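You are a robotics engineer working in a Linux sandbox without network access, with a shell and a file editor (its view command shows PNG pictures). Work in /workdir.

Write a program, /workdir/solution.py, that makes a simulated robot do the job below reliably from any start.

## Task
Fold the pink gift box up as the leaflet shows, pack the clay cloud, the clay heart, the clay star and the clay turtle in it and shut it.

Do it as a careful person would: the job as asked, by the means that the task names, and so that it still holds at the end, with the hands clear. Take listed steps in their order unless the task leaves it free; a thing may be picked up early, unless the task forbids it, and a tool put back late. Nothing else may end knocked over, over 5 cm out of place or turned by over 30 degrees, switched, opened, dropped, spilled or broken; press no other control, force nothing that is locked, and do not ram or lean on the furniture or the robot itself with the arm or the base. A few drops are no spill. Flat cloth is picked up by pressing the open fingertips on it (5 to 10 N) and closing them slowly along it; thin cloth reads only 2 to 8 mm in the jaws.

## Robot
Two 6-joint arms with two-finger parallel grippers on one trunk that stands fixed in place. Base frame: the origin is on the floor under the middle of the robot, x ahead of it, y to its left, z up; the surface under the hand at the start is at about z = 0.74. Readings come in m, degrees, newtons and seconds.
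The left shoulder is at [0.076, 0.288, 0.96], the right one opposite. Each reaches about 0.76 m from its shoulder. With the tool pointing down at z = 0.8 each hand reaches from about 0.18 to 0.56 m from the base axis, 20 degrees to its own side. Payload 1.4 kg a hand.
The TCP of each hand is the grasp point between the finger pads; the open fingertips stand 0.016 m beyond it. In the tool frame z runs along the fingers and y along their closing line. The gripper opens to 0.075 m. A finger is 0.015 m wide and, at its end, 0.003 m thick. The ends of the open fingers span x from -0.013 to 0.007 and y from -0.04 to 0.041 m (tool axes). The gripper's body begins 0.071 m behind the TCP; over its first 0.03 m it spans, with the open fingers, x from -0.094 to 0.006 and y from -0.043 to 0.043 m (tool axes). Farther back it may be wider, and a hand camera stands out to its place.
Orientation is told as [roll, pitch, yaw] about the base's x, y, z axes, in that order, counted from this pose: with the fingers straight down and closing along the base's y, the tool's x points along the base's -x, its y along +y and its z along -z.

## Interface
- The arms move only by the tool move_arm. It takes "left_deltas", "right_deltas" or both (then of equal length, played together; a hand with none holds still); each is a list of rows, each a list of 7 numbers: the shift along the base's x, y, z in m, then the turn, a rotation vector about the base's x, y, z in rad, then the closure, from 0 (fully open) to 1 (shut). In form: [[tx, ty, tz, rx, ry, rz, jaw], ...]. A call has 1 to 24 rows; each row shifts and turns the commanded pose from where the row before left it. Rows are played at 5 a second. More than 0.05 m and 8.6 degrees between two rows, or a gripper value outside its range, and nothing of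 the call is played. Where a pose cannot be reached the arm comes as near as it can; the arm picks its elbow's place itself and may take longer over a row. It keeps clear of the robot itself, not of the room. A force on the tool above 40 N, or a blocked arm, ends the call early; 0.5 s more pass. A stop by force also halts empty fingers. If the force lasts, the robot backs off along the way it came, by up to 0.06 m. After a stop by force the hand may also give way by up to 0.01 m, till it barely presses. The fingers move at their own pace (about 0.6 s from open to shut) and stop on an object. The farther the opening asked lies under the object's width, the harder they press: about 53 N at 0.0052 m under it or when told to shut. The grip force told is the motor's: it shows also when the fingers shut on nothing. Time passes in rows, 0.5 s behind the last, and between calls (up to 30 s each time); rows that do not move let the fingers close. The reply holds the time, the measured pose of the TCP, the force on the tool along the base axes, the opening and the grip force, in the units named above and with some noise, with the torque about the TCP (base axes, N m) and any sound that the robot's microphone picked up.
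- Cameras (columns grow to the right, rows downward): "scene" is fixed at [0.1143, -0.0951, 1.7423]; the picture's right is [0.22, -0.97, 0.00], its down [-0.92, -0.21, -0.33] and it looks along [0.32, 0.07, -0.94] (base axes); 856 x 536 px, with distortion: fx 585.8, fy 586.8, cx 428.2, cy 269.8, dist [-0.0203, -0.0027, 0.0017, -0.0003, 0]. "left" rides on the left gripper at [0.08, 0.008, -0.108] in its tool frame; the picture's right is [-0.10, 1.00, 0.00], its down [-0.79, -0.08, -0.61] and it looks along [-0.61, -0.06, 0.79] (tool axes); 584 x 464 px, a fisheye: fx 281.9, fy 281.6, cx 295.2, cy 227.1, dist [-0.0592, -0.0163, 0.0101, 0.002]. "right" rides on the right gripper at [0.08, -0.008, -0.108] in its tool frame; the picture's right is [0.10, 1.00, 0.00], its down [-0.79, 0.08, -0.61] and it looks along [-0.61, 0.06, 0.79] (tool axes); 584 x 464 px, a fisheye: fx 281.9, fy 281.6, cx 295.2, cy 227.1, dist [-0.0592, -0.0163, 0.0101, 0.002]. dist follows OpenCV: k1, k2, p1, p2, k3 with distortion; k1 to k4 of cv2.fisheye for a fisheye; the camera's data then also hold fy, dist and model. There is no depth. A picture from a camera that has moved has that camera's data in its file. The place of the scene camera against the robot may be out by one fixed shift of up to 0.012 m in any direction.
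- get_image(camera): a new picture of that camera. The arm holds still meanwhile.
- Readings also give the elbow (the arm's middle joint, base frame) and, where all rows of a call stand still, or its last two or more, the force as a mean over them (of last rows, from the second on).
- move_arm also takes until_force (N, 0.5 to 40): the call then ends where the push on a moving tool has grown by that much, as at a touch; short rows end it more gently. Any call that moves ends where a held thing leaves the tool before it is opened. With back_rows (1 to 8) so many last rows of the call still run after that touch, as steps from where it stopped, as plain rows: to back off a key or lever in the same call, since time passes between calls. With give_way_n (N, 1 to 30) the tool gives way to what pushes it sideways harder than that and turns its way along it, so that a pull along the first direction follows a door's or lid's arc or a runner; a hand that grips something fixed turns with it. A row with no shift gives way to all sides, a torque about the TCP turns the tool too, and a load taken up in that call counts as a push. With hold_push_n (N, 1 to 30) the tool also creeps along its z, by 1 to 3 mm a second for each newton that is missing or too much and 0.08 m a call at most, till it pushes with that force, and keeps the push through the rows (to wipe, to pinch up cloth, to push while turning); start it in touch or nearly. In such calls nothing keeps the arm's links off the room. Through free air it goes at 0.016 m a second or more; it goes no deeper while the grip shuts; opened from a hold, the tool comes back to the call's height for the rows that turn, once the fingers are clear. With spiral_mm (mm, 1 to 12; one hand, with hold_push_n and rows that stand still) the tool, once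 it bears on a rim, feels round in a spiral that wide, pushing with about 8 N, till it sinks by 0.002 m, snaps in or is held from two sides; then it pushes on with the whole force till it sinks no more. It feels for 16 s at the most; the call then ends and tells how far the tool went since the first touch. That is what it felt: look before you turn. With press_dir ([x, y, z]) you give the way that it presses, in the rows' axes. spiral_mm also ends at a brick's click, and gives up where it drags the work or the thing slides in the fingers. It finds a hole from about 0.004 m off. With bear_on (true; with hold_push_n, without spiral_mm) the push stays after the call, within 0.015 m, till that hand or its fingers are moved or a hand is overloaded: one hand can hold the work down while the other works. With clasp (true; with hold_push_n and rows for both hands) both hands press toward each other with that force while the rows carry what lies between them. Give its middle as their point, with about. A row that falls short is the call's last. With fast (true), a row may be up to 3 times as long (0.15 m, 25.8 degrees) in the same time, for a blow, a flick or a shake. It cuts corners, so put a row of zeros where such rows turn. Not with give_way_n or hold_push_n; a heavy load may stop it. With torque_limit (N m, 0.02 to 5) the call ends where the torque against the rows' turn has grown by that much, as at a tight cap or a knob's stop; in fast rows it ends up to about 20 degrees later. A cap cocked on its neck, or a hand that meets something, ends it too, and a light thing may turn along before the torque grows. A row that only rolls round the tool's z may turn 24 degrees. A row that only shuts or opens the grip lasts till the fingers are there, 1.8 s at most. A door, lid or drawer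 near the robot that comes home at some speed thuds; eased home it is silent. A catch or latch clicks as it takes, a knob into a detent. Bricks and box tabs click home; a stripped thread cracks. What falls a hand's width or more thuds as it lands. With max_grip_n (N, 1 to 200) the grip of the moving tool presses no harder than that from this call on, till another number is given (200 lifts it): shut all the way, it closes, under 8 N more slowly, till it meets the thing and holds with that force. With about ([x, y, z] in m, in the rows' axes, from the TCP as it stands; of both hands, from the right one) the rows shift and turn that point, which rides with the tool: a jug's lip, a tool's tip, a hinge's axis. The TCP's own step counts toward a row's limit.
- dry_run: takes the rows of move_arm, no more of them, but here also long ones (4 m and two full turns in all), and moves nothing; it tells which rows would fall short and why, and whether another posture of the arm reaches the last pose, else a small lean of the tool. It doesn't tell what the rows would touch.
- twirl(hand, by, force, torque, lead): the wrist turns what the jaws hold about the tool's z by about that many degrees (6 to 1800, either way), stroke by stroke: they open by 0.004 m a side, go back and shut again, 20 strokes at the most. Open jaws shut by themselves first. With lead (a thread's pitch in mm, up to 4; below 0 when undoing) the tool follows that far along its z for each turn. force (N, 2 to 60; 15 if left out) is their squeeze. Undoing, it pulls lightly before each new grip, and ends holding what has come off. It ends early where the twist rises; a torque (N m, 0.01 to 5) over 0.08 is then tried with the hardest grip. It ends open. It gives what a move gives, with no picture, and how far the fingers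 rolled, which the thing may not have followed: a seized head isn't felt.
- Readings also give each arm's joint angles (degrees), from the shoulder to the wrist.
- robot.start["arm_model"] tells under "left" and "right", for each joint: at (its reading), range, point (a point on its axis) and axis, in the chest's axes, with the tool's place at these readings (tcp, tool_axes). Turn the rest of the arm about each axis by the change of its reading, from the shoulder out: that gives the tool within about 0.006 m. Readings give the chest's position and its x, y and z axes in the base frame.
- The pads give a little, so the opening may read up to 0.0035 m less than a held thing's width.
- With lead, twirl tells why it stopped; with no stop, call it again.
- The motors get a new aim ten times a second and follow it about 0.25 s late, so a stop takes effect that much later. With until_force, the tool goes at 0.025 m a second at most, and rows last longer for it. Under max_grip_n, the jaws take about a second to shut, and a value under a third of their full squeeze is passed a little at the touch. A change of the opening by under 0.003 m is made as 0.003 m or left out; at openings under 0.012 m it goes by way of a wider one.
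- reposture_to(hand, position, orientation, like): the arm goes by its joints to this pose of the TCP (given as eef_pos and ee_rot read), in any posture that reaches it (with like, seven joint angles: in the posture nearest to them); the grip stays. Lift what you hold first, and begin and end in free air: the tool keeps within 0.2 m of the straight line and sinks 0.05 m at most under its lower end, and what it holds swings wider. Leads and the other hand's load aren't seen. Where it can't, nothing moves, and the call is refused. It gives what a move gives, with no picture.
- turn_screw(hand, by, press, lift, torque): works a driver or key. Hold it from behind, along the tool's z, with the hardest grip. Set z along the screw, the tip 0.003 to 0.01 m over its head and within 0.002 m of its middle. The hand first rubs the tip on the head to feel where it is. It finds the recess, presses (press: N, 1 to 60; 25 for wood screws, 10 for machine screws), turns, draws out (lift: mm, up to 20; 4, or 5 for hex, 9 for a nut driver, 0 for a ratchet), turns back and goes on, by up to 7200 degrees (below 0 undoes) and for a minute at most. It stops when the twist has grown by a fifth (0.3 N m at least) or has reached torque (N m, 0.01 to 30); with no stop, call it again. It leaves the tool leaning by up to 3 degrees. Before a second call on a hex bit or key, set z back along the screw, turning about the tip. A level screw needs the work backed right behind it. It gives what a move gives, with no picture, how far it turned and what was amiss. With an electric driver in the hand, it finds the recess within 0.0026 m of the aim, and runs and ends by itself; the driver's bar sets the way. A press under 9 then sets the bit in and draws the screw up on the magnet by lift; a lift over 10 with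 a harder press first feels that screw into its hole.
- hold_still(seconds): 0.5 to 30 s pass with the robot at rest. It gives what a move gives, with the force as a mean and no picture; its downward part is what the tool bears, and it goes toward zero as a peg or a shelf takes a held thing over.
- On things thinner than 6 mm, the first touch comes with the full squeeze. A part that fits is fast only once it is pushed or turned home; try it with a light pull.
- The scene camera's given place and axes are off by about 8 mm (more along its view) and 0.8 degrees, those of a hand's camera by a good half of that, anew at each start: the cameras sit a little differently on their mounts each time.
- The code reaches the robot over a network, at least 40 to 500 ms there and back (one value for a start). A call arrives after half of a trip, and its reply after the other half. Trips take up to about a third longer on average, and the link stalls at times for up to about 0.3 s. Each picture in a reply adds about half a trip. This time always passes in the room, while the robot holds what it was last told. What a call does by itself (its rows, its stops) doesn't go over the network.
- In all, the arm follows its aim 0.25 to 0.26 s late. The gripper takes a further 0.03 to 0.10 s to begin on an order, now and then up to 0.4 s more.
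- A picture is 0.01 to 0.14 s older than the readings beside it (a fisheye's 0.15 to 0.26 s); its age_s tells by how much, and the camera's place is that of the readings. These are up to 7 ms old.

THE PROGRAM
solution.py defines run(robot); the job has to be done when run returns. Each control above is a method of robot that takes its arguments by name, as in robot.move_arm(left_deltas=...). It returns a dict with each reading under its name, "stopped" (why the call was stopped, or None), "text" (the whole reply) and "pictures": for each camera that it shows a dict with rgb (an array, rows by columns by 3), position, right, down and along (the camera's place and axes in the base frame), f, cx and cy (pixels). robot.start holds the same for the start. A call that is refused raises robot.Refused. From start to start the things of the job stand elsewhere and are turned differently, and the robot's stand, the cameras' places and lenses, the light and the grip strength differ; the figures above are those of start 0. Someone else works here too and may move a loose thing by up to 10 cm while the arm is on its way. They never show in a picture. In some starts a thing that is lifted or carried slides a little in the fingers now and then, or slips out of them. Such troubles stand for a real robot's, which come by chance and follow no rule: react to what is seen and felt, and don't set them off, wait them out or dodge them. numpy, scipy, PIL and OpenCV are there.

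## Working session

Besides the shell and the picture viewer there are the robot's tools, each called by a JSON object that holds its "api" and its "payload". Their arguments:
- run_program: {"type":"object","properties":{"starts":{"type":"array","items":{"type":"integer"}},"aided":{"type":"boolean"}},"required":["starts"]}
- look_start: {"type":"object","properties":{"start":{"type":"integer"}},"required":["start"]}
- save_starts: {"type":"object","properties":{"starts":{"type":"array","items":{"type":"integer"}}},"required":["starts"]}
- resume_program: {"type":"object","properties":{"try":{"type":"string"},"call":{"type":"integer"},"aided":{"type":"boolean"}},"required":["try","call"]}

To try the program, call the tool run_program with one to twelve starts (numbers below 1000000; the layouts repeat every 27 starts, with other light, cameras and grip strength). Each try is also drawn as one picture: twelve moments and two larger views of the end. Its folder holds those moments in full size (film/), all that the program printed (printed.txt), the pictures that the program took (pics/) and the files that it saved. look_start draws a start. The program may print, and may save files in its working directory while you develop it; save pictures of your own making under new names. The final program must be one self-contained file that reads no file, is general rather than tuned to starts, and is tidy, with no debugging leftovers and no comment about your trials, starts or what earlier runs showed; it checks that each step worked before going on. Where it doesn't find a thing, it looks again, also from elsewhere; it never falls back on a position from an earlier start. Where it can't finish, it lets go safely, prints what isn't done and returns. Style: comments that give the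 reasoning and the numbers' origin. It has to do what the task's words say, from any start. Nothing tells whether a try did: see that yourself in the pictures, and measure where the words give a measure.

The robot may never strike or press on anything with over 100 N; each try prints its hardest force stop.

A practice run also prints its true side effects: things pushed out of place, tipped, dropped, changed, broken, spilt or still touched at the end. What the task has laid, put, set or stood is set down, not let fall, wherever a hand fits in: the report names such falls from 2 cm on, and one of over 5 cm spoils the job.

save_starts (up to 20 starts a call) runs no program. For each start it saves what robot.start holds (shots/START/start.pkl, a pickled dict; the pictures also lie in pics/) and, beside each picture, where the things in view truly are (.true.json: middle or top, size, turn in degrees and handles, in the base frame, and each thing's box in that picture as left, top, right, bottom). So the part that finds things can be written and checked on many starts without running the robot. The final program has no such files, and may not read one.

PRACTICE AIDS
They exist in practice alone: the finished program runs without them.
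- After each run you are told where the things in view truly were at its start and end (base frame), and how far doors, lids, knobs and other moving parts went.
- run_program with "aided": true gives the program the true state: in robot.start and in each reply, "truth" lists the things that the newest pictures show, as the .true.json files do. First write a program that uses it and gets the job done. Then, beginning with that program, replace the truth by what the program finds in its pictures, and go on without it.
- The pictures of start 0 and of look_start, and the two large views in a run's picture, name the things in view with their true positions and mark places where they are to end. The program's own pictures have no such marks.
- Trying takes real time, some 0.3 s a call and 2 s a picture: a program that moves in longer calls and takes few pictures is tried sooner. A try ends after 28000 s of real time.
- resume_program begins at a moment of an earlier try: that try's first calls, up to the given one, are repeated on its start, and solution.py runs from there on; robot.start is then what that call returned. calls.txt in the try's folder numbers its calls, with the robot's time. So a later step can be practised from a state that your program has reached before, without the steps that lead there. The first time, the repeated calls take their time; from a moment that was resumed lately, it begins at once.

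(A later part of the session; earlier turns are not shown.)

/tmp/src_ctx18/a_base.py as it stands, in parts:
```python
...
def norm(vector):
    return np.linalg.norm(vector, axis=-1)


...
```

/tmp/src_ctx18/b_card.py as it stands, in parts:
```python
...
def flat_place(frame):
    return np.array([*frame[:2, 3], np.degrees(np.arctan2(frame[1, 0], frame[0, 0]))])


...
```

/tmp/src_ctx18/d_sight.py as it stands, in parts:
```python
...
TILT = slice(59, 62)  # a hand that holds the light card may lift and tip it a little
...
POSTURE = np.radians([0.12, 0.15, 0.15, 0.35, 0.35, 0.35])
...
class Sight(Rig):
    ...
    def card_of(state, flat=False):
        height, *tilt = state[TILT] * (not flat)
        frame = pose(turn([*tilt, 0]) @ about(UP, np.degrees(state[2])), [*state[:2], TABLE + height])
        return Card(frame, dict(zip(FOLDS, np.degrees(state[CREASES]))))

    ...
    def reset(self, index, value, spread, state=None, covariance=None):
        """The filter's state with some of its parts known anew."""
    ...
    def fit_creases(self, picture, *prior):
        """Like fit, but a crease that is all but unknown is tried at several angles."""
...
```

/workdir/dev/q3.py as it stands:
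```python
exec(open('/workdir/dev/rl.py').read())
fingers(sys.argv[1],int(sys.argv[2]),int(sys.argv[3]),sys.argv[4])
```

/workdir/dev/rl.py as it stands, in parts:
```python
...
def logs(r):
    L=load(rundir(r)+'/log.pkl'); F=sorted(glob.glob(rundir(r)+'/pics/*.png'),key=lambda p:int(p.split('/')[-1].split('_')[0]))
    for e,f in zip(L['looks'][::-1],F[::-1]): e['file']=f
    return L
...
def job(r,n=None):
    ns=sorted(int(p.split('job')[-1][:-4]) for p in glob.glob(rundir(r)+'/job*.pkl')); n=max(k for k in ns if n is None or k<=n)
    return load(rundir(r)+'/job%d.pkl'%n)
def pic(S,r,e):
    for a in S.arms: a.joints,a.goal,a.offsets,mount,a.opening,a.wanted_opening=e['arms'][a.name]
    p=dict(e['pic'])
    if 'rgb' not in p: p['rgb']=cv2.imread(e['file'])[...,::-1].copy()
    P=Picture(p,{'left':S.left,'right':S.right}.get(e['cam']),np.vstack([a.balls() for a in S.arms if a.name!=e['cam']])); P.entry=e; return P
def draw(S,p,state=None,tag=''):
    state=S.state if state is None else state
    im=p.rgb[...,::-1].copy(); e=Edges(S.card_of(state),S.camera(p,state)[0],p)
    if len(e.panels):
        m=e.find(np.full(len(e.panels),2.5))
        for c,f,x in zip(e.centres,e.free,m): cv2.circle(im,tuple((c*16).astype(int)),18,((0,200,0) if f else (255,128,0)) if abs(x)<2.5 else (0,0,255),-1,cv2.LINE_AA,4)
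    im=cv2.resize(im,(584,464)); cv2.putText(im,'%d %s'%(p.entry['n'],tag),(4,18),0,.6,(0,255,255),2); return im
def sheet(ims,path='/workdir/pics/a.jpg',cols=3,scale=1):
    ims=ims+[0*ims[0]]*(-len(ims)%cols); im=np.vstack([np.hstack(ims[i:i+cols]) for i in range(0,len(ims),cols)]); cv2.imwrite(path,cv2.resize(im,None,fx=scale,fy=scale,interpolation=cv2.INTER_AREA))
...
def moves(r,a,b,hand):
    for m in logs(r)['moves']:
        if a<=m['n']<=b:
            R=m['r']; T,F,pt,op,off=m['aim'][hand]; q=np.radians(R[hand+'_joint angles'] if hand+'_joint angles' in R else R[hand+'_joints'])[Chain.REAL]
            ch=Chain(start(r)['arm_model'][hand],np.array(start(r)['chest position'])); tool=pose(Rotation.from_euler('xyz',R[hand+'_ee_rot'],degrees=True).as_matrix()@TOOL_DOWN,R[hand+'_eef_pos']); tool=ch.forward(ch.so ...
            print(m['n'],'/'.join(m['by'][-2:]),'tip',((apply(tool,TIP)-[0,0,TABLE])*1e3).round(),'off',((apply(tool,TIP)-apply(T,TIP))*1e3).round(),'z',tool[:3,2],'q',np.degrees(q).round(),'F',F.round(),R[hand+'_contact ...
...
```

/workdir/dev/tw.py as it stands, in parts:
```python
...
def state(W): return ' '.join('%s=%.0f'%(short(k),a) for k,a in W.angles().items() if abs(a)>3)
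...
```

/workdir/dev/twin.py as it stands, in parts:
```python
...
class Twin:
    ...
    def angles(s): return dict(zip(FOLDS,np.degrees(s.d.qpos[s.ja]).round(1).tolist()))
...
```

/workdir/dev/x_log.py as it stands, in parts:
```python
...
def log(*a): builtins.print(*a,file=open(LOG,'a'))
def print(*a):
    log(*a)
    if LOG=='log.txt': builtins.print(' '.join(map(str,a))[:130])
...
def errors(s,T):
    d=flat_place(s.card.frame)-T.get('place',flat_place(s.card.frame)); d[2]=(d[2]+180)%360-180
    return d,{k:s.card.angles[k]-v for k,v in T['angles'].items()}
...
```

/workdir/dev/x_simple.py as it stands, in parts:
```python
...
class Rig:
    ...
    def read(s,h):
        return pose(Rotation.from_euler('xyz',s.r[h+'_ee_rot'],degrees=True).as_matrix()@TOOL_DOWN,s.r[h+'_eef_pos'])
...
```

```bash
cd /workdir; for s in 1 14; do echo "== $s"; awk '/raising the first side/{f=1} f' runs/063_start$s/log.txt | cut -c1-190 | head -32; done; echo == 9; sed -n '/star aside/,$p' runs/063_start9/log.txt | cut -c1-190 | head -60
```

```text
== 1
STEP 162 t=338 raising the first side
   plan left side left [  0.33  -0.03 -14.57] score 0.92 (None, 0.08) 3.0s
   look 167 l ok 127/2 [1 2 1] 
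   look 170 r ok 148/1 [0 4 2] 
Trouble in raising the first side: the blank slips off the finger
   at 188 [('first_side', 1574)]
   look 196 s ok 46/1 x13 [5 3 1] rs=5-5
   look 199 l ok 161/2 x13 [3 1 1] 
   look 203 r ok 195/12 [3 3 1] 
  state [  0.332  -0.032 -14.836] ls=34 rs=5
  figs heart [344 405][-8  1] star [269 355][-5 -6] turtle [412 405][-13   2] cloud [360 284][-5 -2]
STEP 204 t=438 raising the first side
Trouble in raising the first side: no way to reach it
   at 204 [('first_side', 1565), ('best_of', 1302)]
   look 207 s ok 57/1 x13 [3 2 2] rs=5-5 ls=35+34
   GUARD
   refit 56/7
   look 210 l ok 164/5 x13 [2 0 1] 
   look 214 r ok 195/9 [3 3 1] 
  state [  0.332  -0.032 -14.722] ls=33 rs=5
  figs heart [344 405][-8  1] star [267 353][-7 -8] turtle [412 405][-13   2] cloud [359 285][-6 -1]
STEP 215 t=462 raising the first side
DEV STOP before raising the first side
== 14
STEP 185 t=333 raising the first side
   refused by dry run
   refused by dry run
   refused by dry run
   refused by dry run
   refused by dry run
   refused by dry run
Trouble in raising the first side: no way to reach it
   at 191 [('first_side', 1565), ('best_of', 1302)]
   look 198 s ok 182/1 x13 [-10  12   2] 
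   look 201 l ok 167/0 x13 [-12   9   2] 
   look 205 r ok 197/6 [-10  11   3] 
  state [  0.315   0.038 -45.338] 
  figs heart [355 397][-21  10] star [473 399][-27  15] turtle [275 357][-23   6] cloud [419 400][-18  10]
STEP 206 t=363 raising the first side
   refused by dry run
   refused by dry run
   refused by dry run
   refused by dry run
   refused by dry run
   refused by dry run
Trouble in raising the first side: no way to reach it
   at 212 [('first_side', 1565), ('best_of', 1302)]
   look 215 s ok 183/1 x13 [-11  12   2] 
   GUARD
   refit 183/1
   look 218 l ok 170/0 x13 [-12   9   2] rs=0+4
   look 222 r ok 201/4 [-10  11   3] 
  state [  0.315   0.038 -45.308] rs=3
  figs heart [355 403][-21  16] star [477 397][-23  13] turtle [279 356][-19   5] cloud [425 396][-12   6]
STEP 223 t=383 raising the first side
   refused by dry run
== 9
STEP 81 t=152 putting the star aside
   look 85 r ok 53/0 [-1 10  1] 
   look 93 r ok 89/0 [-1 11  1] 
   look 96 r ok 52/0 [-1 11  1] 
   look 99 r ok 127/3 [ 0 10  1] 
   look 102 r ok 51/0 [ 0 10  1] 
   look 105 r ok 129/1 [ 0 10  1] 
Trouble in putting the star aside: the star does not stay where it was seen
   at 105 [('<lambda>', 2196), ('put_aside', 2092), ('carry', 2039), ('drag', 2001), ('look_at', 1997)]
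   look 109 s ok 213/0 [-1 10  1] 
   look 112 l ok 195/0 [-2  8  1] 
   look 116 r ok 193/0 [-1 10  1] 
  state [ 0.363 -0.052 -1.931] 
  figs heart [336 410][-13   8] star [ 601 -204][-2 16] turtle [ 527 -227][-1 16] cloud [258 400][-18  -4]
STEP 117 t=219 putting the star aside
   look 120 r ok 59/0 [-1 10  1] 
   look 123 r ok 128/2 [ 0 10  1] 
   look 126 r ok 51/0 [ 0 10  1] 
   look 129 r ok 129/2 [ 0 10  1] 
Trouble in putting the star aside: the star does not stay where it was seen
   at 129 [('<lambda>', 2196), ('put_aside', 2092), ('carry', 2039), ('drag', 2001), ('look_at', 1997)]
   look 133 s ok 213/0 [-1 10  1] 
   look 136 l ok 194/0 [-1  8  1] 
   look 140 r ok 193/0 [-1 10  1] 
  state [ 0.363 -0.052 -1.845] 
  figs heart [336 410][-13   8] star [ 601 -204][-2 16] turtle [ 527 -226][-1 17] cloud [258 402][-18  -2]
STEP 141 t=262 putting the star aside
   look 144 r ok 59/0 [-1 10  1] 
   look 152 r ok 74/0 [ 0 10  1] 
   look 155 r ok 139/0 [-1 11  1] 
   look 170 r ok 121/0 [-1 10  1] 
  state [ 0.363 -0.052 -1.769] 
  figs heart [336 410][-13   8] star [315 -18][0 7] turtle [ 529 -229][ 7 18] cloud [258 402][-18  -2]
STEP 170 t=312 putting the star aside
   look 174 l ok 109/1 [-2 10  1] 
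   look 188 l ok 12/1 [-2 10  1] 
  state [ 0.362 -0.052 -1.793] 
  figs heart [337 412][-12  10] star [414 410][-17  14] turtle [ 529 -229][ 7 18] cloud [266 424][-10  20]
STEP 188 t=348 putting the turtle aside
   look 192 r ok 77/0 [-1 11  1] 
   look 207 r ok 106/0 [-2 11  1] 
  state [ 0.362 -0.051 -1.64 ] 
  figs heart [337 412][-12  10] star [414 410][-17  14] turtle [318 -16][-6 12] cloud [266 424][-10  20]
STEP 207 t=384 putting the turtle aside
   look 211 l ok 128/0 [-2 11  1] 
   !! 215 {'stopped': 'stopped in row 4 (left hand): the force on the tool passed its limit at 40 N (the readings are from after the stop); the commanded pose is now the measured one'}
Trouble in putting the turtle aside: stopped in row 4 (left hand): the force on the tool passed its limit at 40 N (the readings are from after the stop); the commanded pose is now the measur
   at 215 [('<lambda>', 2196), ('put_aside', 2092), ('carry', 2043), ('touch_down', 2065), ('move', 2362), ('move', 563), ('play', 590)]
   look 222 s ok 213/0 [ 0 11  1] 
   look 225 l ok 194/0 [0 9 1] 
   look 229 r ok 193/0 [ 0 11  1] 
  state [ 0.364 -0.051 -1.731] 
  figs heart [337 412][-12  10] star [427 409][-4 13] turtle [321 -17][-3 11] cloud [260 406][-16   2]
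STEP 230 t=425 putting the turtle aside
DEV STOP before putting the turtle aside
```

```bash
cd /workdir; python dev/q3.py 063_start1 168 188 left | cut -c1-170; python dev/q3.py 063_start1 171 188 right | cut -c1-170 | awk 'NR%3==1'; cat > /tmp/a.py <<'E'
exec(open('/workdir/dev/rl.py').read())
moves('063_start9',209,215,'left')
for s in (0,1,2,4,5,8,9,13,14,16,19,20):
    L=logs('063_start%d'%s); last=None; out=[]
    for e in L['looks']:
        T=e['truth']
        if 'place' in T and max(T['angles'].values(),default=0)<10:
            if last is not None and norm(T['place'][:2]-last[:2])>.01: out.append((e['n'],last.round(3).tolist(),T['place'].round(3).tolist()))
            last=T['place']
    print(s,out)
E
python /tmp/a.py | cut -c1-220
```

```text
168 travel (3, 153, 26) (4, 128, 30) aim (2, 152, 26) (3, 127, 31) F [0. 0. 0.] [ 1.7 -1.1 -0.9] op 25.4 g 0.2
169 wait (3, 153, 26) (4, 128, 30) aim (2, 152, 26) (3, 127, 31) F [0. 0. 0.] [ 1.9 -1.  -0.2] op 25.4 g 0.1
171 press (4, 128, 30) (4, 153, 26) aim (2, 153, 26) (3, 128, 30) F [0. 0. 0.] [ 2.5 -1.2 -0.9] op 25.4 g 0.0
172 prop_up (2, 149, 16) (3, 124, 20) aim (1, 148, 17) (2, 123, 21) F [0. 0. 0.] [ 1.6 -0.4 -1.4] op 25.4 g 0.1
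173 prop_up (0, 118, 5) (0, 143, 1) aim (1, 140, 2) (2, 115, 6) F [ 0.  0. -6.] [ 0.4 -1.3 -8.4] op 25.4 g 0.2
174 prop_up (1, 101, 8) (1, 126, 3) aim (2, 107, 6) (2, 132, 2) F [  0.3 -10.5  -6. ] [  2.5 -11.6  -6.3] op 26.1 g 4.3
175 prop_up (3, 44, 86) (3, 69, 81) aim (2, 118, 77) (3, 93, 79) F [  0.3 -10.3  -2.5] [ 0.  -0.4  1.6] op 25.4 g 0.0
176 prop_up (1, 149, 91) (2, 124, 92) aim (1, 148, 92) (2, 123, 94) F [0. 0. 0.] [-2.7  1.8  0. ] op 25.4 g 0.1
177 prop_up (1, 150, 17) (2, 125, 21) aim (1, 148, 17) (2, 123, 21) F [0. 0. 0.] [-0.5  0.9 -2. ] op 25.4 g 0.0
178 prop_up (-2, 143, 1) (-1, 118, 5) aim (1, 140, 2) (2, 115, 6) F [ 0.  0. -6.] [ 1.3 -1.1 -7.9] op 25.4 g 0.0
179 prop_up (-1, 101, 7) (-1, 127, 2) aim (2, 107, 6) (2, 132, 2) F [  0.3 -10.5  -6. ] [  4.6 -11.5  -7.1] op 26.1 g 4.9
180 prop_up (0, 114, 74) (1, 88, 76) aim (2, 118, 77) (3, 93, 79) F [  0.3 -10.3  -2.5] [ 1.4 -8.6 -0.4] op 26.1 g 4.3
181 prop_up (1, 59, 120) (2, 33, 121) aim (4, 37, 176) (5, 12, 172) F [ 0.2 -6.8 -8.1] [ 3.1 -5.5  0.7] op 25.7 g 1.8
182 prop_up (4, -32, 157) (4, -7, 156) aim (4, 37, 176) (5, 12, 172) F [ 0.2 -6.8 -8.1] [ 4.7 -4.1  1.7] op 25.4 g 0.0
183 prop_up (3, 68, 187) (4, 42, 184) aim (3, 67, 191) (4, 42, 187) F [0. 0. 0.] [-2.9  3.3 -0.8] op 25.4 g 0.0
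184 prop_up (0, 148, 18) (1, 123, 23) aim (1, 148, 17) (2, 123, 21) F [0. 0. 0.] [-0.3  0.8 -1.6] op 25.4 g 0.6
185 prop_up (-1, 146, 1) (0, 121, 5) aim (1, 140, 2) (2, 115, 6) F [ 0.  0. -6.] [-2.9 -0.  -7.1] op 25.4 g 0.1
186 prop_up (0, 126, 2) (1, 100, 7) aim (2, 107, 6) (2, 132, 2) F [  0.3 -10.5  -6. ] [  2.9 -10.8  -4.9] op 26.4 g 5.1
187 prop_up (3, 57, 83) (3, 83, 78) aim (2, 118, 77) (3, 93, 79) F [  0.3 -10.3  -2.5] [ 2.  -5.8  1. ] op 25.7 g 1.5
188 prop_up (2, 126, 93) (2, 151, 91) aim (1, 148, 92) (2, 123, 94) F [0. 0. 0.] [-3.5  1.7 -0.8] op 25.4 g 0.2
171 press (-1, -92, 2) (-1, -92, 2) aim (2, -87, 5) (2, -87, 5) F [  0.   0. -14.] [ -1.4   2.6 -16.4] op 0.0 g 0.2
174 prop_up (-1, -91, 3) (-1, -91, 3) aim (2, -87, 5) (2, -87, 5) F [ -0.1   3.1 -14. ] [  1.7   4.  -12.5] op 0.0 g 0.1
177 prop_up (0, -94, 2) (0, -94, 2) aim (2, -87, 5) (2, -87, 5) F [  0.   0. -14.] [  0.6   0.1 -15.4] op 0.0 g 0.0
180 prop_up (-1, -92, 3) (-1, -92, 3) aim (2, -87, 5) (2, -87, 5) F [ -0.1   3.1 -14. ] [  1.4   6.4 -16.6] op 0.0 g 0.0
183 prop_up (0, -93, 2) (0, -93, 2) aim (2, -87, 5) (2, -87, 5) F [  0.   0. -14.] [ -0.8   1.8 -18.1] op 0.0 g 0.2
186 prop_up (0, -91, 3) (0, -91, 3) aim (2, -87, 5) (2, -87, 5) F [ -0.1   3.1 -14. ] [  1.9   6.1 -14.5] op 0.0 g 0.0
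209 look_at/travel tip [313. -16.  52.] off [-1. -2.  2.] z [ 0.   -0.01 -1.  ] q [50. 46. 80. 51. 88. 22.] F [0. 0. 0.] [-1.5, 2.6, 0.6] op 70.1 g 0.1
210 g/wait tip [313. -16.  52.] off [-1. -2.  2.] z [ 0.   -0.01 -1.  ] q [50. 46. 80. 51. 88. 22.] F [0. 0. 0.] [-2.8, 2.1, -0.2] op 70.1 g 0.0
212 put_aside/carry tip [312. -14.  24.] off [-2. -1.  2.] z [ 0.   -0.01 -1.  ] q [50. 48. 82. 47. 88. 22.] F [0. 0. 0.] [0.5, -0.5, 1.8] op 70.1 g 0.0
213 carry/settle tip [311. -11.  19.] off [-3.  2. -3.] z [-0.01  0.01 -1.  ] q [50. 49. 82. 47. 88. 22.] F [0. 0. 0.] [-3.1, 2.3, 0.1] op 70.1 g 0.0
214 carry/settle tip [314. -14.  22.] off [ 0. -0. -0.] z [-0.  0. -1.] q [50. 49. 81. 47. 88. 22.] F [0. 0. 0.] [-2.3, 1.0, -0.2] op 70.1 g 0.0
215 carry/touch_down tip [314. -14.   3.] off [-0. -0.  3.] z [-0.  0. -1.] q [50. 51. 82. 44. 88. 22.] F [ 0.  0. -3.] [0.0, -0.9, 0.2] op 70.1 g 0.1
0 []
1 []
2 []
4 []
5 []
8 [(93, [0.397, 0.055, -26.0], [0.36, 0.101, -33.0])]
9 []
13 [(167, [0.378, -0.087, -15.0], [0.369, -0.093, -15.0])]
14 [(99, [0.396, -0.045, -31.0], [0.326, 0.027, -48.0])]
16 []
19 []
20 []
```

```bash
cd /workdir; ls runs/063_start9; echo == 5; sed -n '/raising the back/,$p' runs/063_start5/log.txt | cut -c1-200 | head -70; echo == 8;  grep -n -B7 -A12 'left the tool' runs/063_start8/log.txt | sed -n '/ears/,$p' | cut -c1-200 | tail -32
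```

```text
calls.txt
film
film.png
job0.pkl
job117.pkl
job141.pkl
job170.pkl
job188.pkl
job207.pkl
job230.pkl
job41.pkl
job62.pkl
job81.pkl
log.pkl
log.txt
pics
printed.txt
solution.py
== 5
STEP 451 t=859 raising the back
   plan flap right [  0.42  -0.02 -98.22] score 0.79 ('front', 0.15) 1.8s
   look 456 l ok 137/7 [5 3 0] rs=89-6
   peek 460 clamp [5 3 0] tilt 0 back=5 front=89 inner=89 lbe=90 lfe=90 ls=90 rbe=90 rfe=90 rs=89 rim=90
   look 466 r ok 107/1 [ 5 -4  0] rs=90-6
   peek 470 clamp [ 6 -6  0] tilt 14 front=90 inner=88 lfe=90 ls=90 rfe=90 rs=90 rim=93
   peek 475 dwell [ 7 -1  0] tilt 1 front=90 inner=87 lfe=90 ls=90 lid=9 rfe=90 rs=90 rim=93
   look 481 r ok 84/6 [ 5  6 -1] rs=90-6
  state [  0.423  -0.007 -99.975] front=88 rim=90 inner=90 back=30 ls=93 lfe=89 lbe=91 rs=83 rfe=88 rbe=90
STEP 481 t=912 bending the left wing
   plan left wing right [   0.42   -0.01 -119.97] score 0.70 ('front', 0) 12.2s
   look 488 r BAD 18/32 x4 [ 9  6 -1] rs=90-6
   GUARD
   refit 55/51
   peek 493 clamp [ -7 -15   1] tilt 0 front=90 inner=87 lfe=90 ls=90 rfe=90 rs=90 rim=94
Trouble in bending the left wing: the right hand has no hold of the card
   at 494 [('<lambda>', 2215), ('wing', 1854), ('crease', 1689), ('pinch_first', 1678), ('g', 2336), ('clamp', 1375), ('check_grip', 1380)]
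   rebase 498 right [ 4.  7. -8.] [-0.7 -1.2  1.5]
   rebase 505 right [-3. -7.  5.] [ 0.4 -1.  -1.7]
   look 506 s ok 40/7 x19 [5 0 0] 
   look 509 l ok 228/2 x19 [ 6 -3 -1] lid=-1-6
   look 513 r ok 169/0 [ 5 -2  0] 
  state [   0.418   -0.009 -120.151] front=88 rim=93 inner=87 back=36 ls=91 lfe=90 lbe=91 rs=89 rfe=90 rbe=90
STEP 514 t=971 bending the left wing
   plan left wing right [   0.42   -0.01 -120.15] score 0.58 ('front', 0.15) 4.4s
   look 518 l ok 158/10 [ 6 -2  0] 
   peek 521 clamp [ 6 -2  0] tilt 0 back=34 front=89 inner=87 lbe=90 ls=90 rbe=90 rfe=90 rs=90 rim=92
   look 526 r BAD 94/21 x4 [ 4 -5  0] 
   GUARD
   refit 90/19
   peek 528 clamp [ 4 -3  0] tilt 0 front=90 inner=88 lbe=90 ls=90 rbe=89 rfe=90 rs=90 rim=92
   peek 533 dwell [ 4 -2  0] tilt 1 flap=-10 front=90 inner=88 lfe=90 ls=90 lw=155 lid=5 rfe=90 rs=90 rim=92
   look 539 r ok 175/5 [ 5 -2  0] tilt 2 
  state [   0.42    -0.005 -120.115] front=90 rim=92 inner=88 back=33 ls=90 lfe=89 lbe=90 lw=94 rs=90 rfe=90 rbe=89
STEP 539 t=1019 bending the right wing
   plan right wing left [  0.48  -0.01 139.89] score 0.49 ('front', 0.15) 7.0s
   look 547 r ok 119/5 [ 4 -2  0] 
   peek 549 clamp [ 4 -2  0] tilt 0 back=32 front=89 inner=88 lbe=90 lfe=90 ls=90 lw=92 rbe=89 rs=90 rim=91
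   look 557 r ok 186/0 [ 6 -2  0] 
   peek 562 clamp [ 6 -2  0] tilt 0 back=32 front=89 inner=88 lbe=90 lfe=90 ls=90 rbe=89 rfe=90 rs=90 rim=91
   look 567 l ok 135/23 [5 0 0] 
   peek 570 clamp [5 0 0] tilt 0 front=90 inner=89 lbe=90 lfe=90 ls=90 rbe=89 rs=90 rim=91
   peek 575 dwell [3 0 1] tilt 1 flap=-11 front=90 inner=89 lfe=90 ls=90 lw=92 rfe=90 rw=156 rim=91
   look 581 l ok 196/2 [ 5 -1 -1] 
  state [  0.485  -0.009 139.374] front=89 rim=92 inner=88 back=32 ls=91 lfe=89 lbe=90 lw=88 rs=89 rfe=89 rbe=89 rw=94
STEP 581 t=1094 bending the flap
   plan flap right [  0.44  -0.07 -80.63] score 0.51 ('front', 0.15) 11.2s
   look 589 r ok 100/13 [ 3 -1  0] 
   peek 591 clamp [ 3 -1  0] tilt 0 back=32 front=89 inner=89 lbe=90 lfe=90 ls=90 lw=92 rbe=89 rs=90 rim=90
   look 601 l ok 150/8 [ 5 -1  0] 
   peek 605 clamp [ 5 -1  0] tilt 0 back=32 front=89 inner=89 lbe=90 lfe=90 ls=91 rbe=89 rfe=90 rs=90 rim=90
   look 610 r ok 89/3 [ 4 -6  0] 
   peek 612 clamp [ 4 -6  0] tilt 0 front=90 inner=90 ls=91 lw=92 rfe=90 rs=90 rw=92 rim=90
   peek 617 dwell [ 3 -3 -1] tilt 0 flap=148 front=90 inner=90 ls=91 lw=92 rfe=90 rs=90 rw=92 rim=91
   look 623 r ok 157/2 [ 6 -1  0] lw=92-4
  state [  0.445  -0.066 -81.159] front=88 rim=91 inner=88 back=30 flap=90 ls=90 lfe=89 lbe=90 lw=87 rs=89 rfe=89 rbe=89 rw=94
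STEP 623 t=1176 bending the left wing
Trouble in bending the left wing: no way to reach it
   at 623 [('<lambda>', 2215), ('wing', 1854), ('plan_crease', 1682), ('choose', 2316), ('choose', 1293)]
   look 632 s BAD 51/14 x76 [ 7 -2  1] lw=92-4
   GUARD
   refit 19/29
   look 635 l ok 135/12 x19 [ 4 -3  0] lid=-1+6
   look 639 r ok 194/0 [ 6 -1  0] 
  state [  0.444  -0.065 -81.875] front=89 rim=91 inner=88 back=28 flap=91 ls=91 lfe=89 lbe=89 lw=90 rs=88 rfe=89 rbe=88 rw=93
  figs heart [266 408][ 7 -5] star [409 405][-9 -5] turtle [335 404][-3 -5] cloud [488 320][ 4 -7]
STEP 640 t=1218 packing the cloud
DEV STOP before packing the cloud
== 8
95:Trouble in folding 3 ears: stopped in row 6 (right hand): the held thing left the tool; the commanded pose is now the measured one
96-   at 341 [('<lambda>', 2206), ('ears', 1742), ('crease', 1690), ('follow', 1655), ('move', 2362), ('move', 563), ('play', 590)]
97-   rebase 350 left [-0.  2. -8.] [0.4 0.6 0.3]
98-   rebase 351 left [ 2. -2.  7.] [ 0.  -0.5 -0.5]
99-   look 353 s ok 206/3 x19 [-2 -1 -1] rs=78+6
100-   look 356 l ok 160/1 x19 [-6 -1 -1] 
101-   look 360 r ok 225/1 [-5 -1 -1] 
102-  state [  0.48    0.069 -62.5  ] back=7 ls=87 lfe=-10 lbe=-9 rs=80 rfe=83 rbe=-4
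103-STEP 361 t=644 folding 3 ears
104-DEV STOP before folding 3 ears
```

```bash
cd /workdir; echo == 16; sed -n '/bending the flap/,$p' runs/063_start16/log.txt | cut -c1-200 | head -50; echo == 19; sed -n '/rolling the front/,$p' runs/063_start19/log.txt | cut -c1-200 | head -40; python dev/q3.py 063_start19 428 436 left | cut -c1-170;python dev/q3.py 063_start19 428 436 right | cut -c1-170
```

```text
== 16
STEP 517 t=1177 bending the flap
   plan flap left [ 0.48 -0.03 93.65] score 0.68 ('front', 0) 9.2s
   look 524 l BAD 92/18 x4 [-11  -2  -1] tilt 2 lfe=90-4 rim=95-8 inner=86+4 rfe=90-4
   GUARD
   refit 94/31
   peek 527 clamp [ 0 -2  0] tilt 2 front=90 inner=86 lbe=90 lfe=90 ls=90 lw=93 rfe=90 rs=90 rw=93 rim=95
   peek 532 dwell [ 1 -1  0] tilt 2 back=12 flap=150 front=90 inner=86 lfe=90 ls=90 lw=93 rfe=90 rs=90 rw=93 rim=94
   look 538 l ok 168/3 [-2 -4  0] tilt 2 
  state [ 0.49  -0.027 94.681] front=89 rim=95 inner=86 back=24 flap=89 ls=90 lfe=90 lbe=90 lw=93 rs=91 rfe=90 rbe=90 rw=93
  figs heart [463 323][-4 -1] star [266 361][2 2] turtle [385 411][ 0 -1] cloud [317 404][0 0]
STEP 538 t=1227 packing the heart
   plan  left [  0.43  -0.01 134.68] score 0.87 None 0.3s
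   look 547 l ok 111/17 [-4 -1  0] 
   look 563 l ok 159/4 [-4 -3  0] 
  state [  0.426  -0.01  134.795] front=88 rim=94 inner=86 back=21 flap=89 ls=90 lfe=89 lbe=89 lw=93 rs=90 rfe=89 rbe=90 rw=92
  figs heart [415 -50][-6 -1] star [266 361][2 2] turtle [388 407][ 3 -5] cloud [317 404][0 0]
STEP 563 t=1285 packing the star
   look 566 l BAD 4/3 x4 [-4 -3  0] 
   GUARD
   refit 7/0
   look 582 l ok 130/16 [-2 -3  0] 
  state [  0.428  -0.01  134.748] front=89 rim=93 inner=86 back=20 flap=89 ls=90 lfe=90 lbe=90 lw=93 rs=90 rfe=89 rbe=90 rw=93
STEP 582 t=1330 raising the back
Trouble in raising the back: no way to reach it
   at 582 [('back', 1834), ('plan_crease', 1682), ('choose', 2316), ('choose', 1293)]
   look 590 s ok 182/23 x7 [-2 -2  0] 
   look 593 l ok 159/0 x7 [-2 -3  0] 
   look 597 r ok 217/0 [-1 -1  0] 
  state [  0.429  -0.008 135.014] front=89 rim=93 inner=86 back=20 flap=89 ls=89 lfe=90 lbe=90 lw=92 rs=91 rfe=89 rbe=90 rw=93
STEP 598 t=1366 raising the back
Trouble in raising the back: no way to reach it
   at 598 [('back', 1834), ('plan_crease', 1682), ('choose', 2316), ('choose', 1293)]
   look 601 s ok 184/23 x7 [-1 -2  0] 
   look 604 l ok 162/0 x7 [-2 -3  0] 
   look 608 r ok 218/1 [-1 -1  0] 
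  state [  0.429  -0.008 135.1  ] front=90 rim=93 inner=86 back=20 flap=88 ls=89 lfe=90 lbe=90 lw=91 rs=91 rfe=89 rbe=90 rw=92
STEP 609 t=1387 raising the back
Trouble in raising the back: no way to reach it
   at 609 [('back', 1834), ('plan_crease', 1682), ('choose', 2316), ('choose', 1293)]
   look 612 s ok 188/23 x7 [-1 -2  0] 
   look 615 l ok 164/0 x7 [-2 -2  0] 
   look 619 r ok 221/1 [-1 -1  0] 
  state [  0.429  -0.008 135.104] front=90 rim=93 inner=86 back=20 flap=88 ls=89 lfe=89 lbe=90 lw=91 rs=91 rfe=89 rbe=90 rw=93
STEP 620 t=1408 raising the back
DEV STOP before raising the back
== 19
STEP 382 t=892 rolling the front over
   plan  left [  0.46  -0.09 -45.34] score 0.59 (None, 0.08) 21.6s
   look 390 r ok 187/2 [0 7 2] 
   look 394 l BAD 101/32 x4 [0 7 2] 
   GUARD
   refit 103/34
MID 423
   !! 434 {'stopped': 'stopped in row 6 (left hand): the force on the tool passed its limit at 40 N (the readings are from after the stop); the commanded pose is now the measured one', 'heard': 'click
Trouble in rolling the front over: stopped in row 6 (left hand): the force on the tool passed its limit at 40 N (the readings are from after the stop); the commanded pose is now the measured one
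   at 434 [('front', 1781), ('lock', 2423), ('lock', 1803), ('loosely', 621), ('move', 2362), ('move', 563), ('play', 590)]
   rebase 438 left [-2.  2. -9.] [ 0.7  0.7 -0.2]
   look 445 s ok 240/2 x19 [-1  6  1] rfe=90-5 rim=84-83 inner=96-15 front=90-8 lfe=90-6
   GUARD
   refit 190/2
   look 448 l ok 213/1 x19 [-1  2  2] rim=84-83 lfe=90-6 inner=96-95 front=90-24 rfe=90-5
   GUARD
   refit 158/0
   look 452 r ok 219/1 [0 6 1] 
  state [  0.468  -0.103 -45.772] front=90 rim=83 inner=96 ls=91 lfe=90 lbe=90 rs=89 rfe=90 rbe=90
STEP 453 t=1032 rolling the front over
   plan  left [  0.47  -0.08 -45.77] score 0.47 (None, 0.04) 17.0s
   look 457 l ok 136/14 [-1  6  1] 
   peek 460 clamp [-1  6  1] tilt 0 front=90 inner=96 lbe=90 lfe=90 ls=90 rbe=90 rs=90 rim=84
   look 469 r ok 191/0 [-1  9  1] 
   look 473 l ok 64/9 [-1  7  1] 
MID 474
Trouble in rolling the front over: the tabs have not clicked
   at 508 [('front', 1781), ('lock', 2423), ('lock', 1818)]
   look 516 s ok 227/1 x19 [1 7 1] rim=94-86 inner=86+11 front=90-8
   GUARD
   refit 196/1
   look 519 l ok 179/1 x19 [0 6 1] inner=86+8
   look 523 r ok 218/2 [1 8 1] inner=86+8
  state [  0.472  -0.089 -46.062] front=90 rim=96 inner=93 ls=91 lfe=90 lbe=90 rs=89 rfe=90 rbe=91
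STEP 524 t=1190 rolling the front over
DEV STOP before rolling the front over
428 loosely (-93, 20, 13) (-81, 21, 13) aim (-91, 19, 18) (-79, 19, 18) F [0. 0. 0.] [-0.7  0.8  2.1] op 12.5 g 0.4
429 loosely (-90, 21, 14) (-81, 21, 14) aim (-85, 19, 18) (-85, 19, 18) F [0. 0. 0.] [-4.3 -1.4  0.1] op 8.6 g 33.4
430 loosely (-91, 21, 11) (-82, 21, 11) aim (-85, 19, 4) (-85, 19, 4) F [ 0.  0. -5.] [ 5.8  1.1 -4.3] op 8.6 g 33.8
431 loosely (-90, 20, 13) (-79, 20, 13) aim (-91, 19, 6) (-79, 19, 6) F [0. 0. 0.] [ 2.1  0.2 -0.4] op 11.8 g 0.5
432 loosely (-92, 20, 18) (-80, 20, 18) aim (-91, 19, 18) (-79, 19, 18) F [0. 0. 0.] [ 0.4 -0.1  1.7] op 11.8 g 0.0
433 loosely (-90, 20, 18) (-81, 20, 18) aim (-85, 19, 18) (-85, 19, 18) F [0. 0. 0.] [-2.1 -1.1 -0.3] op 9.1 g 10.1
434 loosely (-91, 23, 2) (-82, 23, 2) aim (-85, 19, 4) (-85, 19, 4) F [ 0.  0. -5.] [1.3 0.3 0.2] op 9.1 g 10.3
435 withdraw (-91, 23, 2) (-82, 23, 2) aim (-87, 23, 2) (-87, 23, 2) F [0. 0. 0.] [ 2.1  1.1 -1. ] op 9.1 g 9.8
436 open_and_leave (-91, 23, 2) (-82, 23, 2) aim (-87, 23, 2) (-87, 23, 2) F [0. 0. 0.] [ 2.4 -0.3 -2.2] op 9.1 g 10.0
428 loosely (17, -23, 1) (17, -23, 1) aim (15, -20, 5) (15, -20, 5) F [  0.   0. -20.] [  0.3  -0.6 -20.1] op 0.0 g 10.5
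429 loosely (17, -22, 1) (17, -22, 1) aim (15, -20, 5) (15, -20, 5) F [  0.   0. -20.] [  0.5   0.2 -21.2] op 0.0 g 10.2
430 loosely (17, -22, 1) (17, -22, 1) aim (15, -20, 5) (15, -20, 5) F [  0.   0. -20.] [  0.1   0.1 -22.1] op 0.0 g 10.3
431 loosely (17, -22, 1) (17, -22, 1) aim (15, -20, 5) (15, -20, 5) F [  0.   0. -20.] [ -0.1   0.1 -22.1] op 0.0 g 10.5
432 loosely (17, -22, 1) (17, -22, 1) aim (15, -20, 5) (15, -20, 5) F [  0.   0. -20.] [ -0.3  -0.3 -21.7] op 0.0 g 10.1
433 loosely (17, -22, 1) (17, -22, 1) aim (15, -20, 5) (15, -20, 5) F [  0.   0. -20.] [ -0.9   0.2 -21.8] op 0.0 g 10.3
434 loosely (16, -20, 4) (16, -20, 4) aim (15, -20, 5) (15, -20, 5) F [  0.   0. -20.] [-0.1  0.4 -3.4] op 0.0 g 10.0
435 withdraw (16, -20, 4) (16, -20, 4) aim (16, -20, 4) (16, -20, 4) F [0. 0. 0.] [-1.3 -0.2 -2.9] op 0.0 g 10.4
436 open_and_leave (16, -20, 4) (16, -20, 4) aim (16, -20, 4) (16, -20, 4) F [0. 0. 0.] [ 0.4 -0.2 -1.5] op 0.0 g 10.5
```

```bash
cd /workdir; for s in 0 1 2 4 5 8 9 13 14 16 19 20; do awk -v s=$s '/^STEP/{st=$4" "$5" "$6" "$7} /  look/{n++; l=$0} /GUARD/{g=1} /refit/{print s, st, "|", l, "|", $2} END{print s, "looks", n}' runs/063_start$s/log.txt | cut -c1-170; done; grep -h BAD runs/063_start*/log.txt | wc -l
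```

```text
0 folding 4 ears  |    look 231 l BAD 102/36 x4 [-18  -5  -2] lfe=-16+16 rfe=-12+12 lbe=-16+16 rbe=-12+5 | 137/2
0 shutting the lid  |    look 747 r BAD 84/25 x4 [ -2 -23   1] flap=128-39 lid=64+26 rim=92-7 rfe=90-4 back=84+4 | 55/30
0 shutting the lid  |    look 754 s ok 185/14 x13 [-8  1 -1] flap=89+39 lid=50+14 back=44-15 | 191/14
0 shutting the lid  |    look 757 l ok 109/2 x13 [-6 -8 -2] flap=89+39 | 84/41
0 shutting the lid  |    look 831 r BAD 26/90 x4 [  46 -158  -12] lid=81+9 flap=94-5 back=5+83 | 62/34
0 shutting the lid  |    look 837 l BAD 62/67 x4 [-121  -48   16] back=15-10 | 80/68
0 shutting the lid  |    look 841 s ok 181/7 x13 [-3 -5 -1] flap=72+22 lid=49+8 | 187/15
0 shutting the lid  |    look 848 r ok 207/18 x4 [-3 -5 -1] flap=72+22 | 225/11
0 shutting the lid  |    look 917 r BAD 117/26 x4 [ -1 -12  -2] back=15+73 | 105/22
0 shutting the lid  |    look 923 l BAD 77/41 x4 [-5 -1 -1]  | 79/51
0 shutting the lid  |    look 932 r BAD 49/96 x4 [ 3  1 -1] flap=89-18 lid=49+49 | 159/12
0 shutting the lid  |    look 976 r BAD 148/33 x4 [ 5 -9  1] back=14+74 lid=48+42 flap=89-18 | 184/7
0 shutting the lid  |    look 1043 r BAD 136/29 x4 [ -4 -13  -1] back=12+76 | 100/52
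0 looks 85
1 raising the first side |    look 207 s ok 57/1 x13 [3 2 2] rs=5-5 ls=35+34 | 56/7
1 looks 22
2 looks 19
4 looks 16
5 folding 3 ears  |    look 268 r BAD 93/45 x4 [ 4 -5  2] rfe=-10+11 back=5-5 lbe=-13+7 | 140/2
5 bending the left wing |    look 488 r BAD 18/32 x4 [ 9  6 -1] rs=90-6 | 55/51
5 bending the left wing |    look 526 r BAD 94/21 x4 [ 4 -5  0]  | 90/19
5 bending the left wing |    look 632 s BAD 51/14 x76 [ 7 -2  1] lw=92-4 | 19/29
5 looks 56
8 folding 4 ears  |    look 285 r BAD 93/28 x4 [ -9 -10   0] lbe=-10+10 ls=86+4 back=6-6 rs=84+6 lfe=-10+8 | 102/7
8 looks 37
9 looks 33
13 raising the first side |    look 167 s ok 195/8 x13 [-6 10  1] rs=9-4 ls=0+18 | 193/8
13 raising the right side |    look 214 r ok 85/11 [-17   6   1] lfe=-14+14 lbe=-14+8 back=4-4 | 98/1
13 bending the right wing |    look 576 l BAD 132/28 x4 [-13  12   1] lfe=90-4 rim=82+6 inner=98-8 rfe=90-4 | 126/24
13 shutting the lid  |    look 866 r BAD 83/30 x4 [ 114 -117   -2] lid=83+7 flap=97-9 back=-0+88 rim=84-6 | 104/4
13 looks 74
14 putting the heart aside |    look 44 l ok 36/0 [-10  15   2]  | 33/1
14 putting the turtle aside |    look 80 r ok 101/1 x4 [-11  15   3]  | 100/1
14 putting the turtle aside |    look 99 r ok 81/0 x4 [-10  15   1]  | 80/0
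14 raising the first side |    look 215 s ok 183/1 x13 [-11  12   2]  | 183/1
14 raising the first side |    look 232 s ok 183/1 x13 [-11  12   2] rs=0+7 | 183/1
14 looks 27
16 putting the star aside |    look 136 l BAD 87/16 x4 [-5 -4 -1]  | 86/17
16 folding 4 ears  |    look 207 l BAD 96/47 x4 [-14  -1  -1] lfe=-12+13 rfe=-15+15 lbe=-13+12 back=3-4 rbe=-15+9 | 152/1
16 bending the flap  |    look 524 l BAD 92/18 x4 [-11  -2  -1] tilt 2 lfe=90-4 rim=95-8 inner=86+4 rfe=90-4 | 94/31
16 packing the star  |    look 566 l BAD 4/3 x4 [-4 -3  0]  | 7/0
16 looks 56
19 raising the right side |    look 187 r ok 90/11 [-21   7   1] lfe=-19+19 lbe=-19+13 | 103/18
19 folding 4 ears  |    look 217 l BAD 104/21 x4 [-8  3  2] rbe=-19+19 ls=86+4 rfe=-19+19 | 134/5
19 rolling the front over |    look 394 l BAD 101/32 x4 [0 7 2]  | 103/34
19 rolling the front over |    look 445 s ok 240/2 x19 [-1  6  1] rfe=90-5 rim=84-83 inner=96-15 front=90-8 lfe=90-6 | 190/2
19 rolling the front over |    look 448 l ok 213/1 x19 [-1  2  2] rim=84-83 lfe=90-6 inner=96-95 front=90-24 rfe=90-5 | 158/0
19 rolling the front over |    look 516 s ok 227/1 x19 [1 7 1] rim=94-86 inner=86+11 front=90-8 | 196/1
19 looks 43
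20 raising the right side |    look 219 r ok 88/13 [-17  -2   0] lfe=-13+13 lbe=-13+8 | 94/10
20 bending the flap  |    look 544 l BAD 87/22 x4 [-5 -4  0] tilt 2 lfe=90-4 rim=93-6 | 80/24
20 looks 68
25
```

```bash
cd /workdir; cat > dev/v4.py <<'E'
# python dev/v4.py RUN:n ...  -> pics/a.jpg with the edges of a fresh fit from the logged prior
exec(open('/workdir/dev/rl.py').read())
def setup(r,n,L=None):
    L=L or logs(r); e=[e for e in L['looks'] if e['n']==n][0]; S=job(r,max(n,60)); p=pic(S,r,e)
    for a in S.arms: a.mount=e['arms'][a.name][3]
    S.state,S.covariance=[x.copy() for x in e['prior']]; S.card=S.card_of(S.state,True); S.holder=e['held'] or None
    return S,p,e
def err(S,e,lim=3.5):
    T=e['truth']; d=flat_place(S.card.frame)-T.get('place',flat_place(S.card.frame)); d[2]=(d[2]+180)%360-180
    return '%s %s'%((d*[1e3,1e3,1]).round().astype(int),' '.join('%s=%.0f%+.0f'%(k,v,S.card.angles[k]-v) for k,v in T['angles'].items() if abs(S.card.angles[k]-v)>lim))
if __name__=='__main__':
    ims=[]
    for a in sys.argv[1:]:
        r,n=a.split(':'); r=r if 'start' in r else '063_start'+r; S,p,e=setup(r,int(n))
        S.state,S.covariance=S.reset(p.errors.start+np.arange(6,12),0,POSTURE) if p.arm else (S.state,S.covariance)
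        S.state,S.covariance=S.reset(TILT,0,[0.005,0.05,0.05] if S.holder else 1e-4)
        f=S.fit_creases(p,S.state,S.covariance); S.card=S.card_of(f.state,True); print(a,f.right,f.wrong,err(S,e),'tilt',e['truth'].get('tilt'),(f.state[TILT]*[1e3,57,57]).round(1))
        ims.append(draw(S,p,f.state,a))
    sheet(ims,cols=3,scale=.95)
E
python dev/v4.py 5:488 5:526 13:576 16:136 16:524 19:394 20:544 19:448 0:231
```

```text
5:488 55 82.0 [7 8 0] rim=93-4 right side=90-6 tilt 0 [-0.5 -1.5  0.5]
5:526 94 21.0 [ 4 -5  0]  tilt 0 [-0.2  0.6 -0.1]
13:576 83 16.5 [-12  12   1] left front ear=90-4 rim=82+5 inner=98-8 right front ear=90-4 tilt 0 [1.  3.2 1.8]
16:136 87 16.0 [-4 -3 -1]  tilt 0 [-0. -0.  0.]
16:524 92 18.0 [-4  2  0] left front ear=90-4 rim=95-8 inner=86+4 right front ear=90-4 tilt 2 [ 0.3  0.9 -0.8]
19:394 99 33.0 [-1  7  2]  tilt 0 [-0. -0. -0.]
20:544 87 22.0 [-5  0  0] left front ear=90-4 rim=93-6 tilt 2 [ 0.6  1.4 -0. ]
19:448 213 1.0 [-1  2  2] rim=84-83 left front ear=90-6 inner=96-95 front=90-24 right front ear=90-5 tilt 0 [-0.  0. -0.]
0:231 102 36.0 [-13  -2  -2] left front ear=-16+16 right front ear=-12+9 left back ear=-16+16 tilt 0 [ 0. -0. -0.]
```

View /workdir/pics/a.jpg

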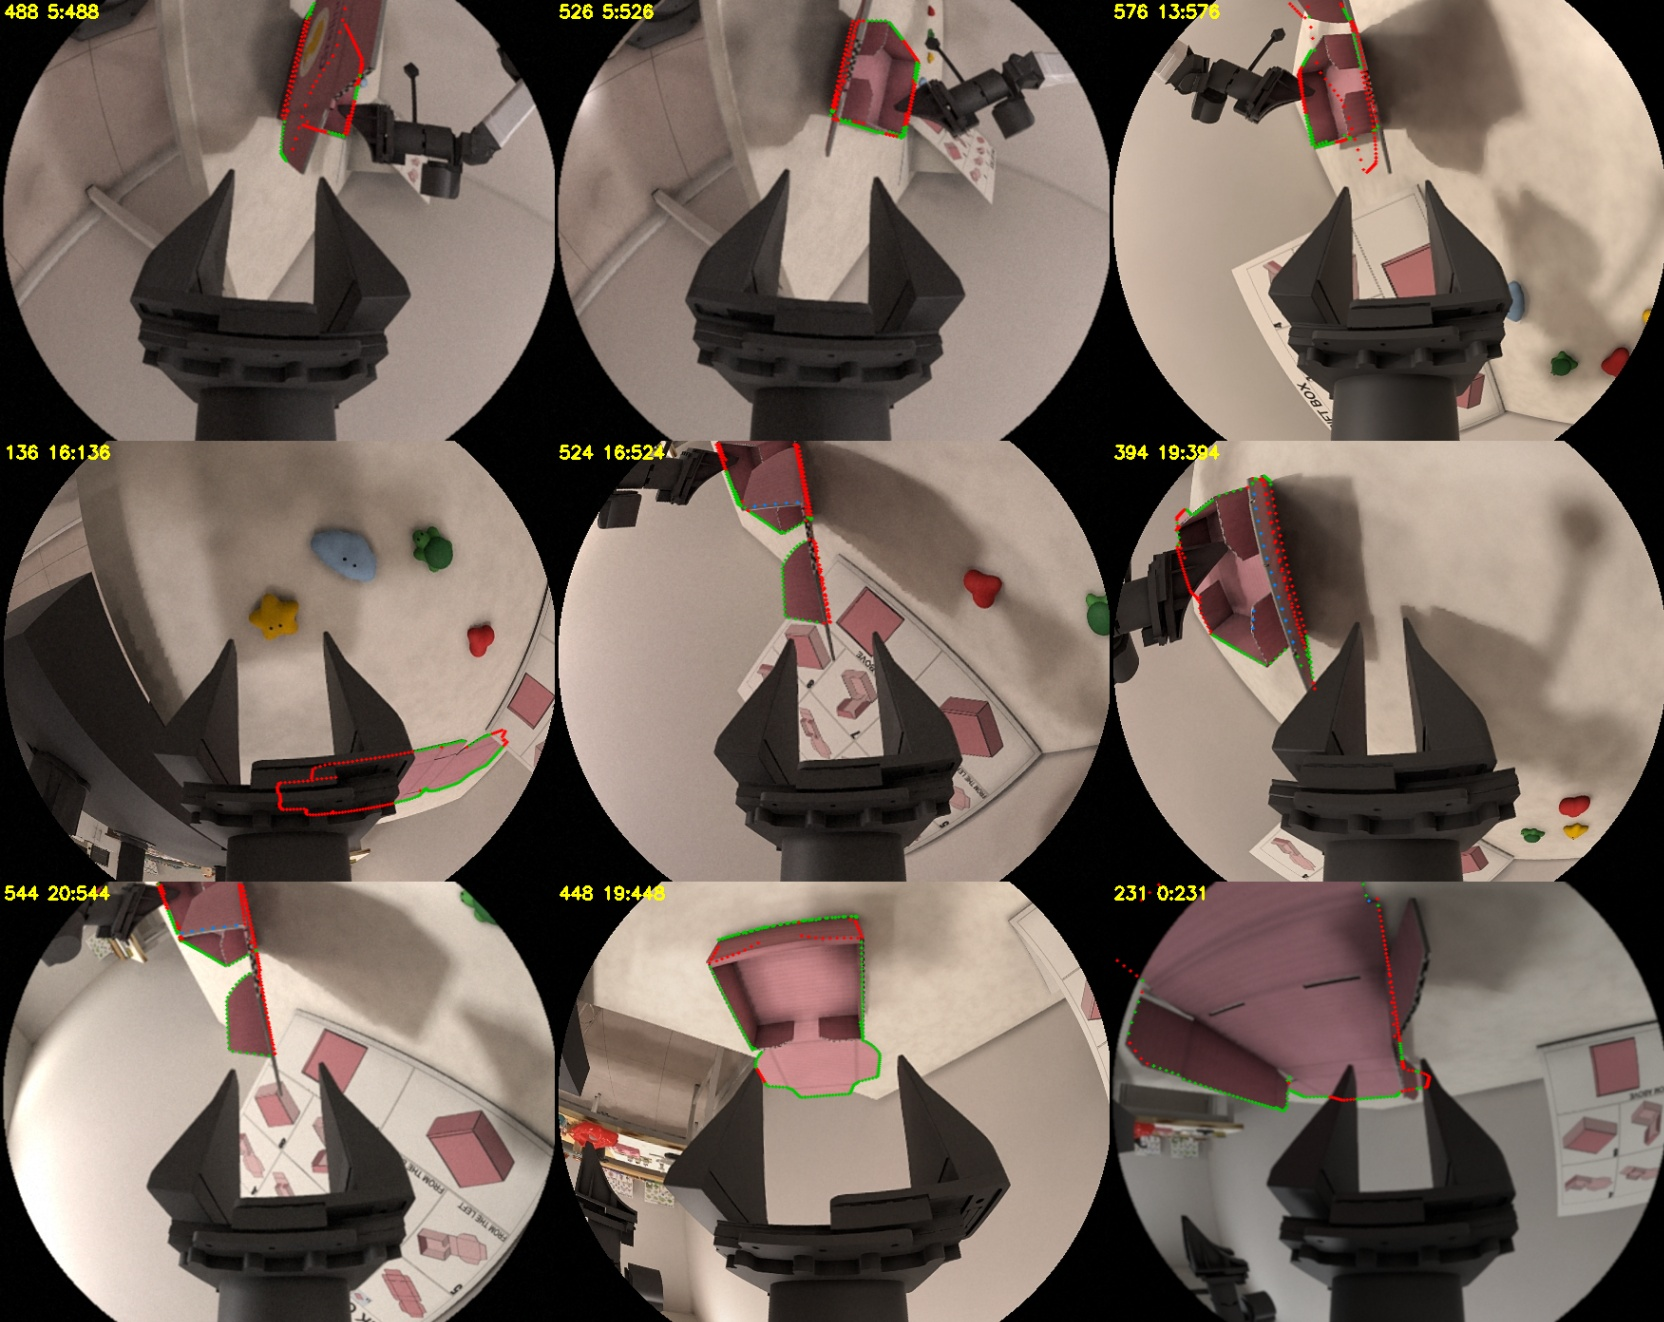

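```bash
cd /workdir; cat > /tmp/a.py <<'E'
__name__='x'; exec(open('/workdir/dev/v4.py').read())
ims=[]
for s,n,x,y in [(5,526,240,10),(13,576,180,20),(16,524,200,30),(19,394,90,60),(5,488,260,10)]:
    S,p,e=setup('063_start%d'%s,n); im=p.rgb[...,::-1].copy()
    rgb=cv2.GaussianBlur(p.rgb.astype('f4'),(0,0),.8); r,g,b=np.moveaxis(np.log(rgb+4),-1,0)
    m=cv2.applyColorMap(np.clip((r+b-2*g+.1)*400,0,255).astype('u1'),cv2.COLORMAP_JET); k=np.zeros_like(im); k[p.pink]=(180,120,255); k[p.unknown]=(90,90,90)
    c=lambda a: cv2.resize(a[y:y+200,x:x+130],None,fx=2.4,fy=2.4,interpolation=cv2.INTER_NEAREST)
    ims.append(np.vstack([c(im),c(m),c(k)]))
cv2.imwrite('/workdir/pics/a.jpg',cv2.resize(np.hstack(ims),None,fx=.85,fy=.85))
E
python /tmp/a.py
```

```text
(no output)
```

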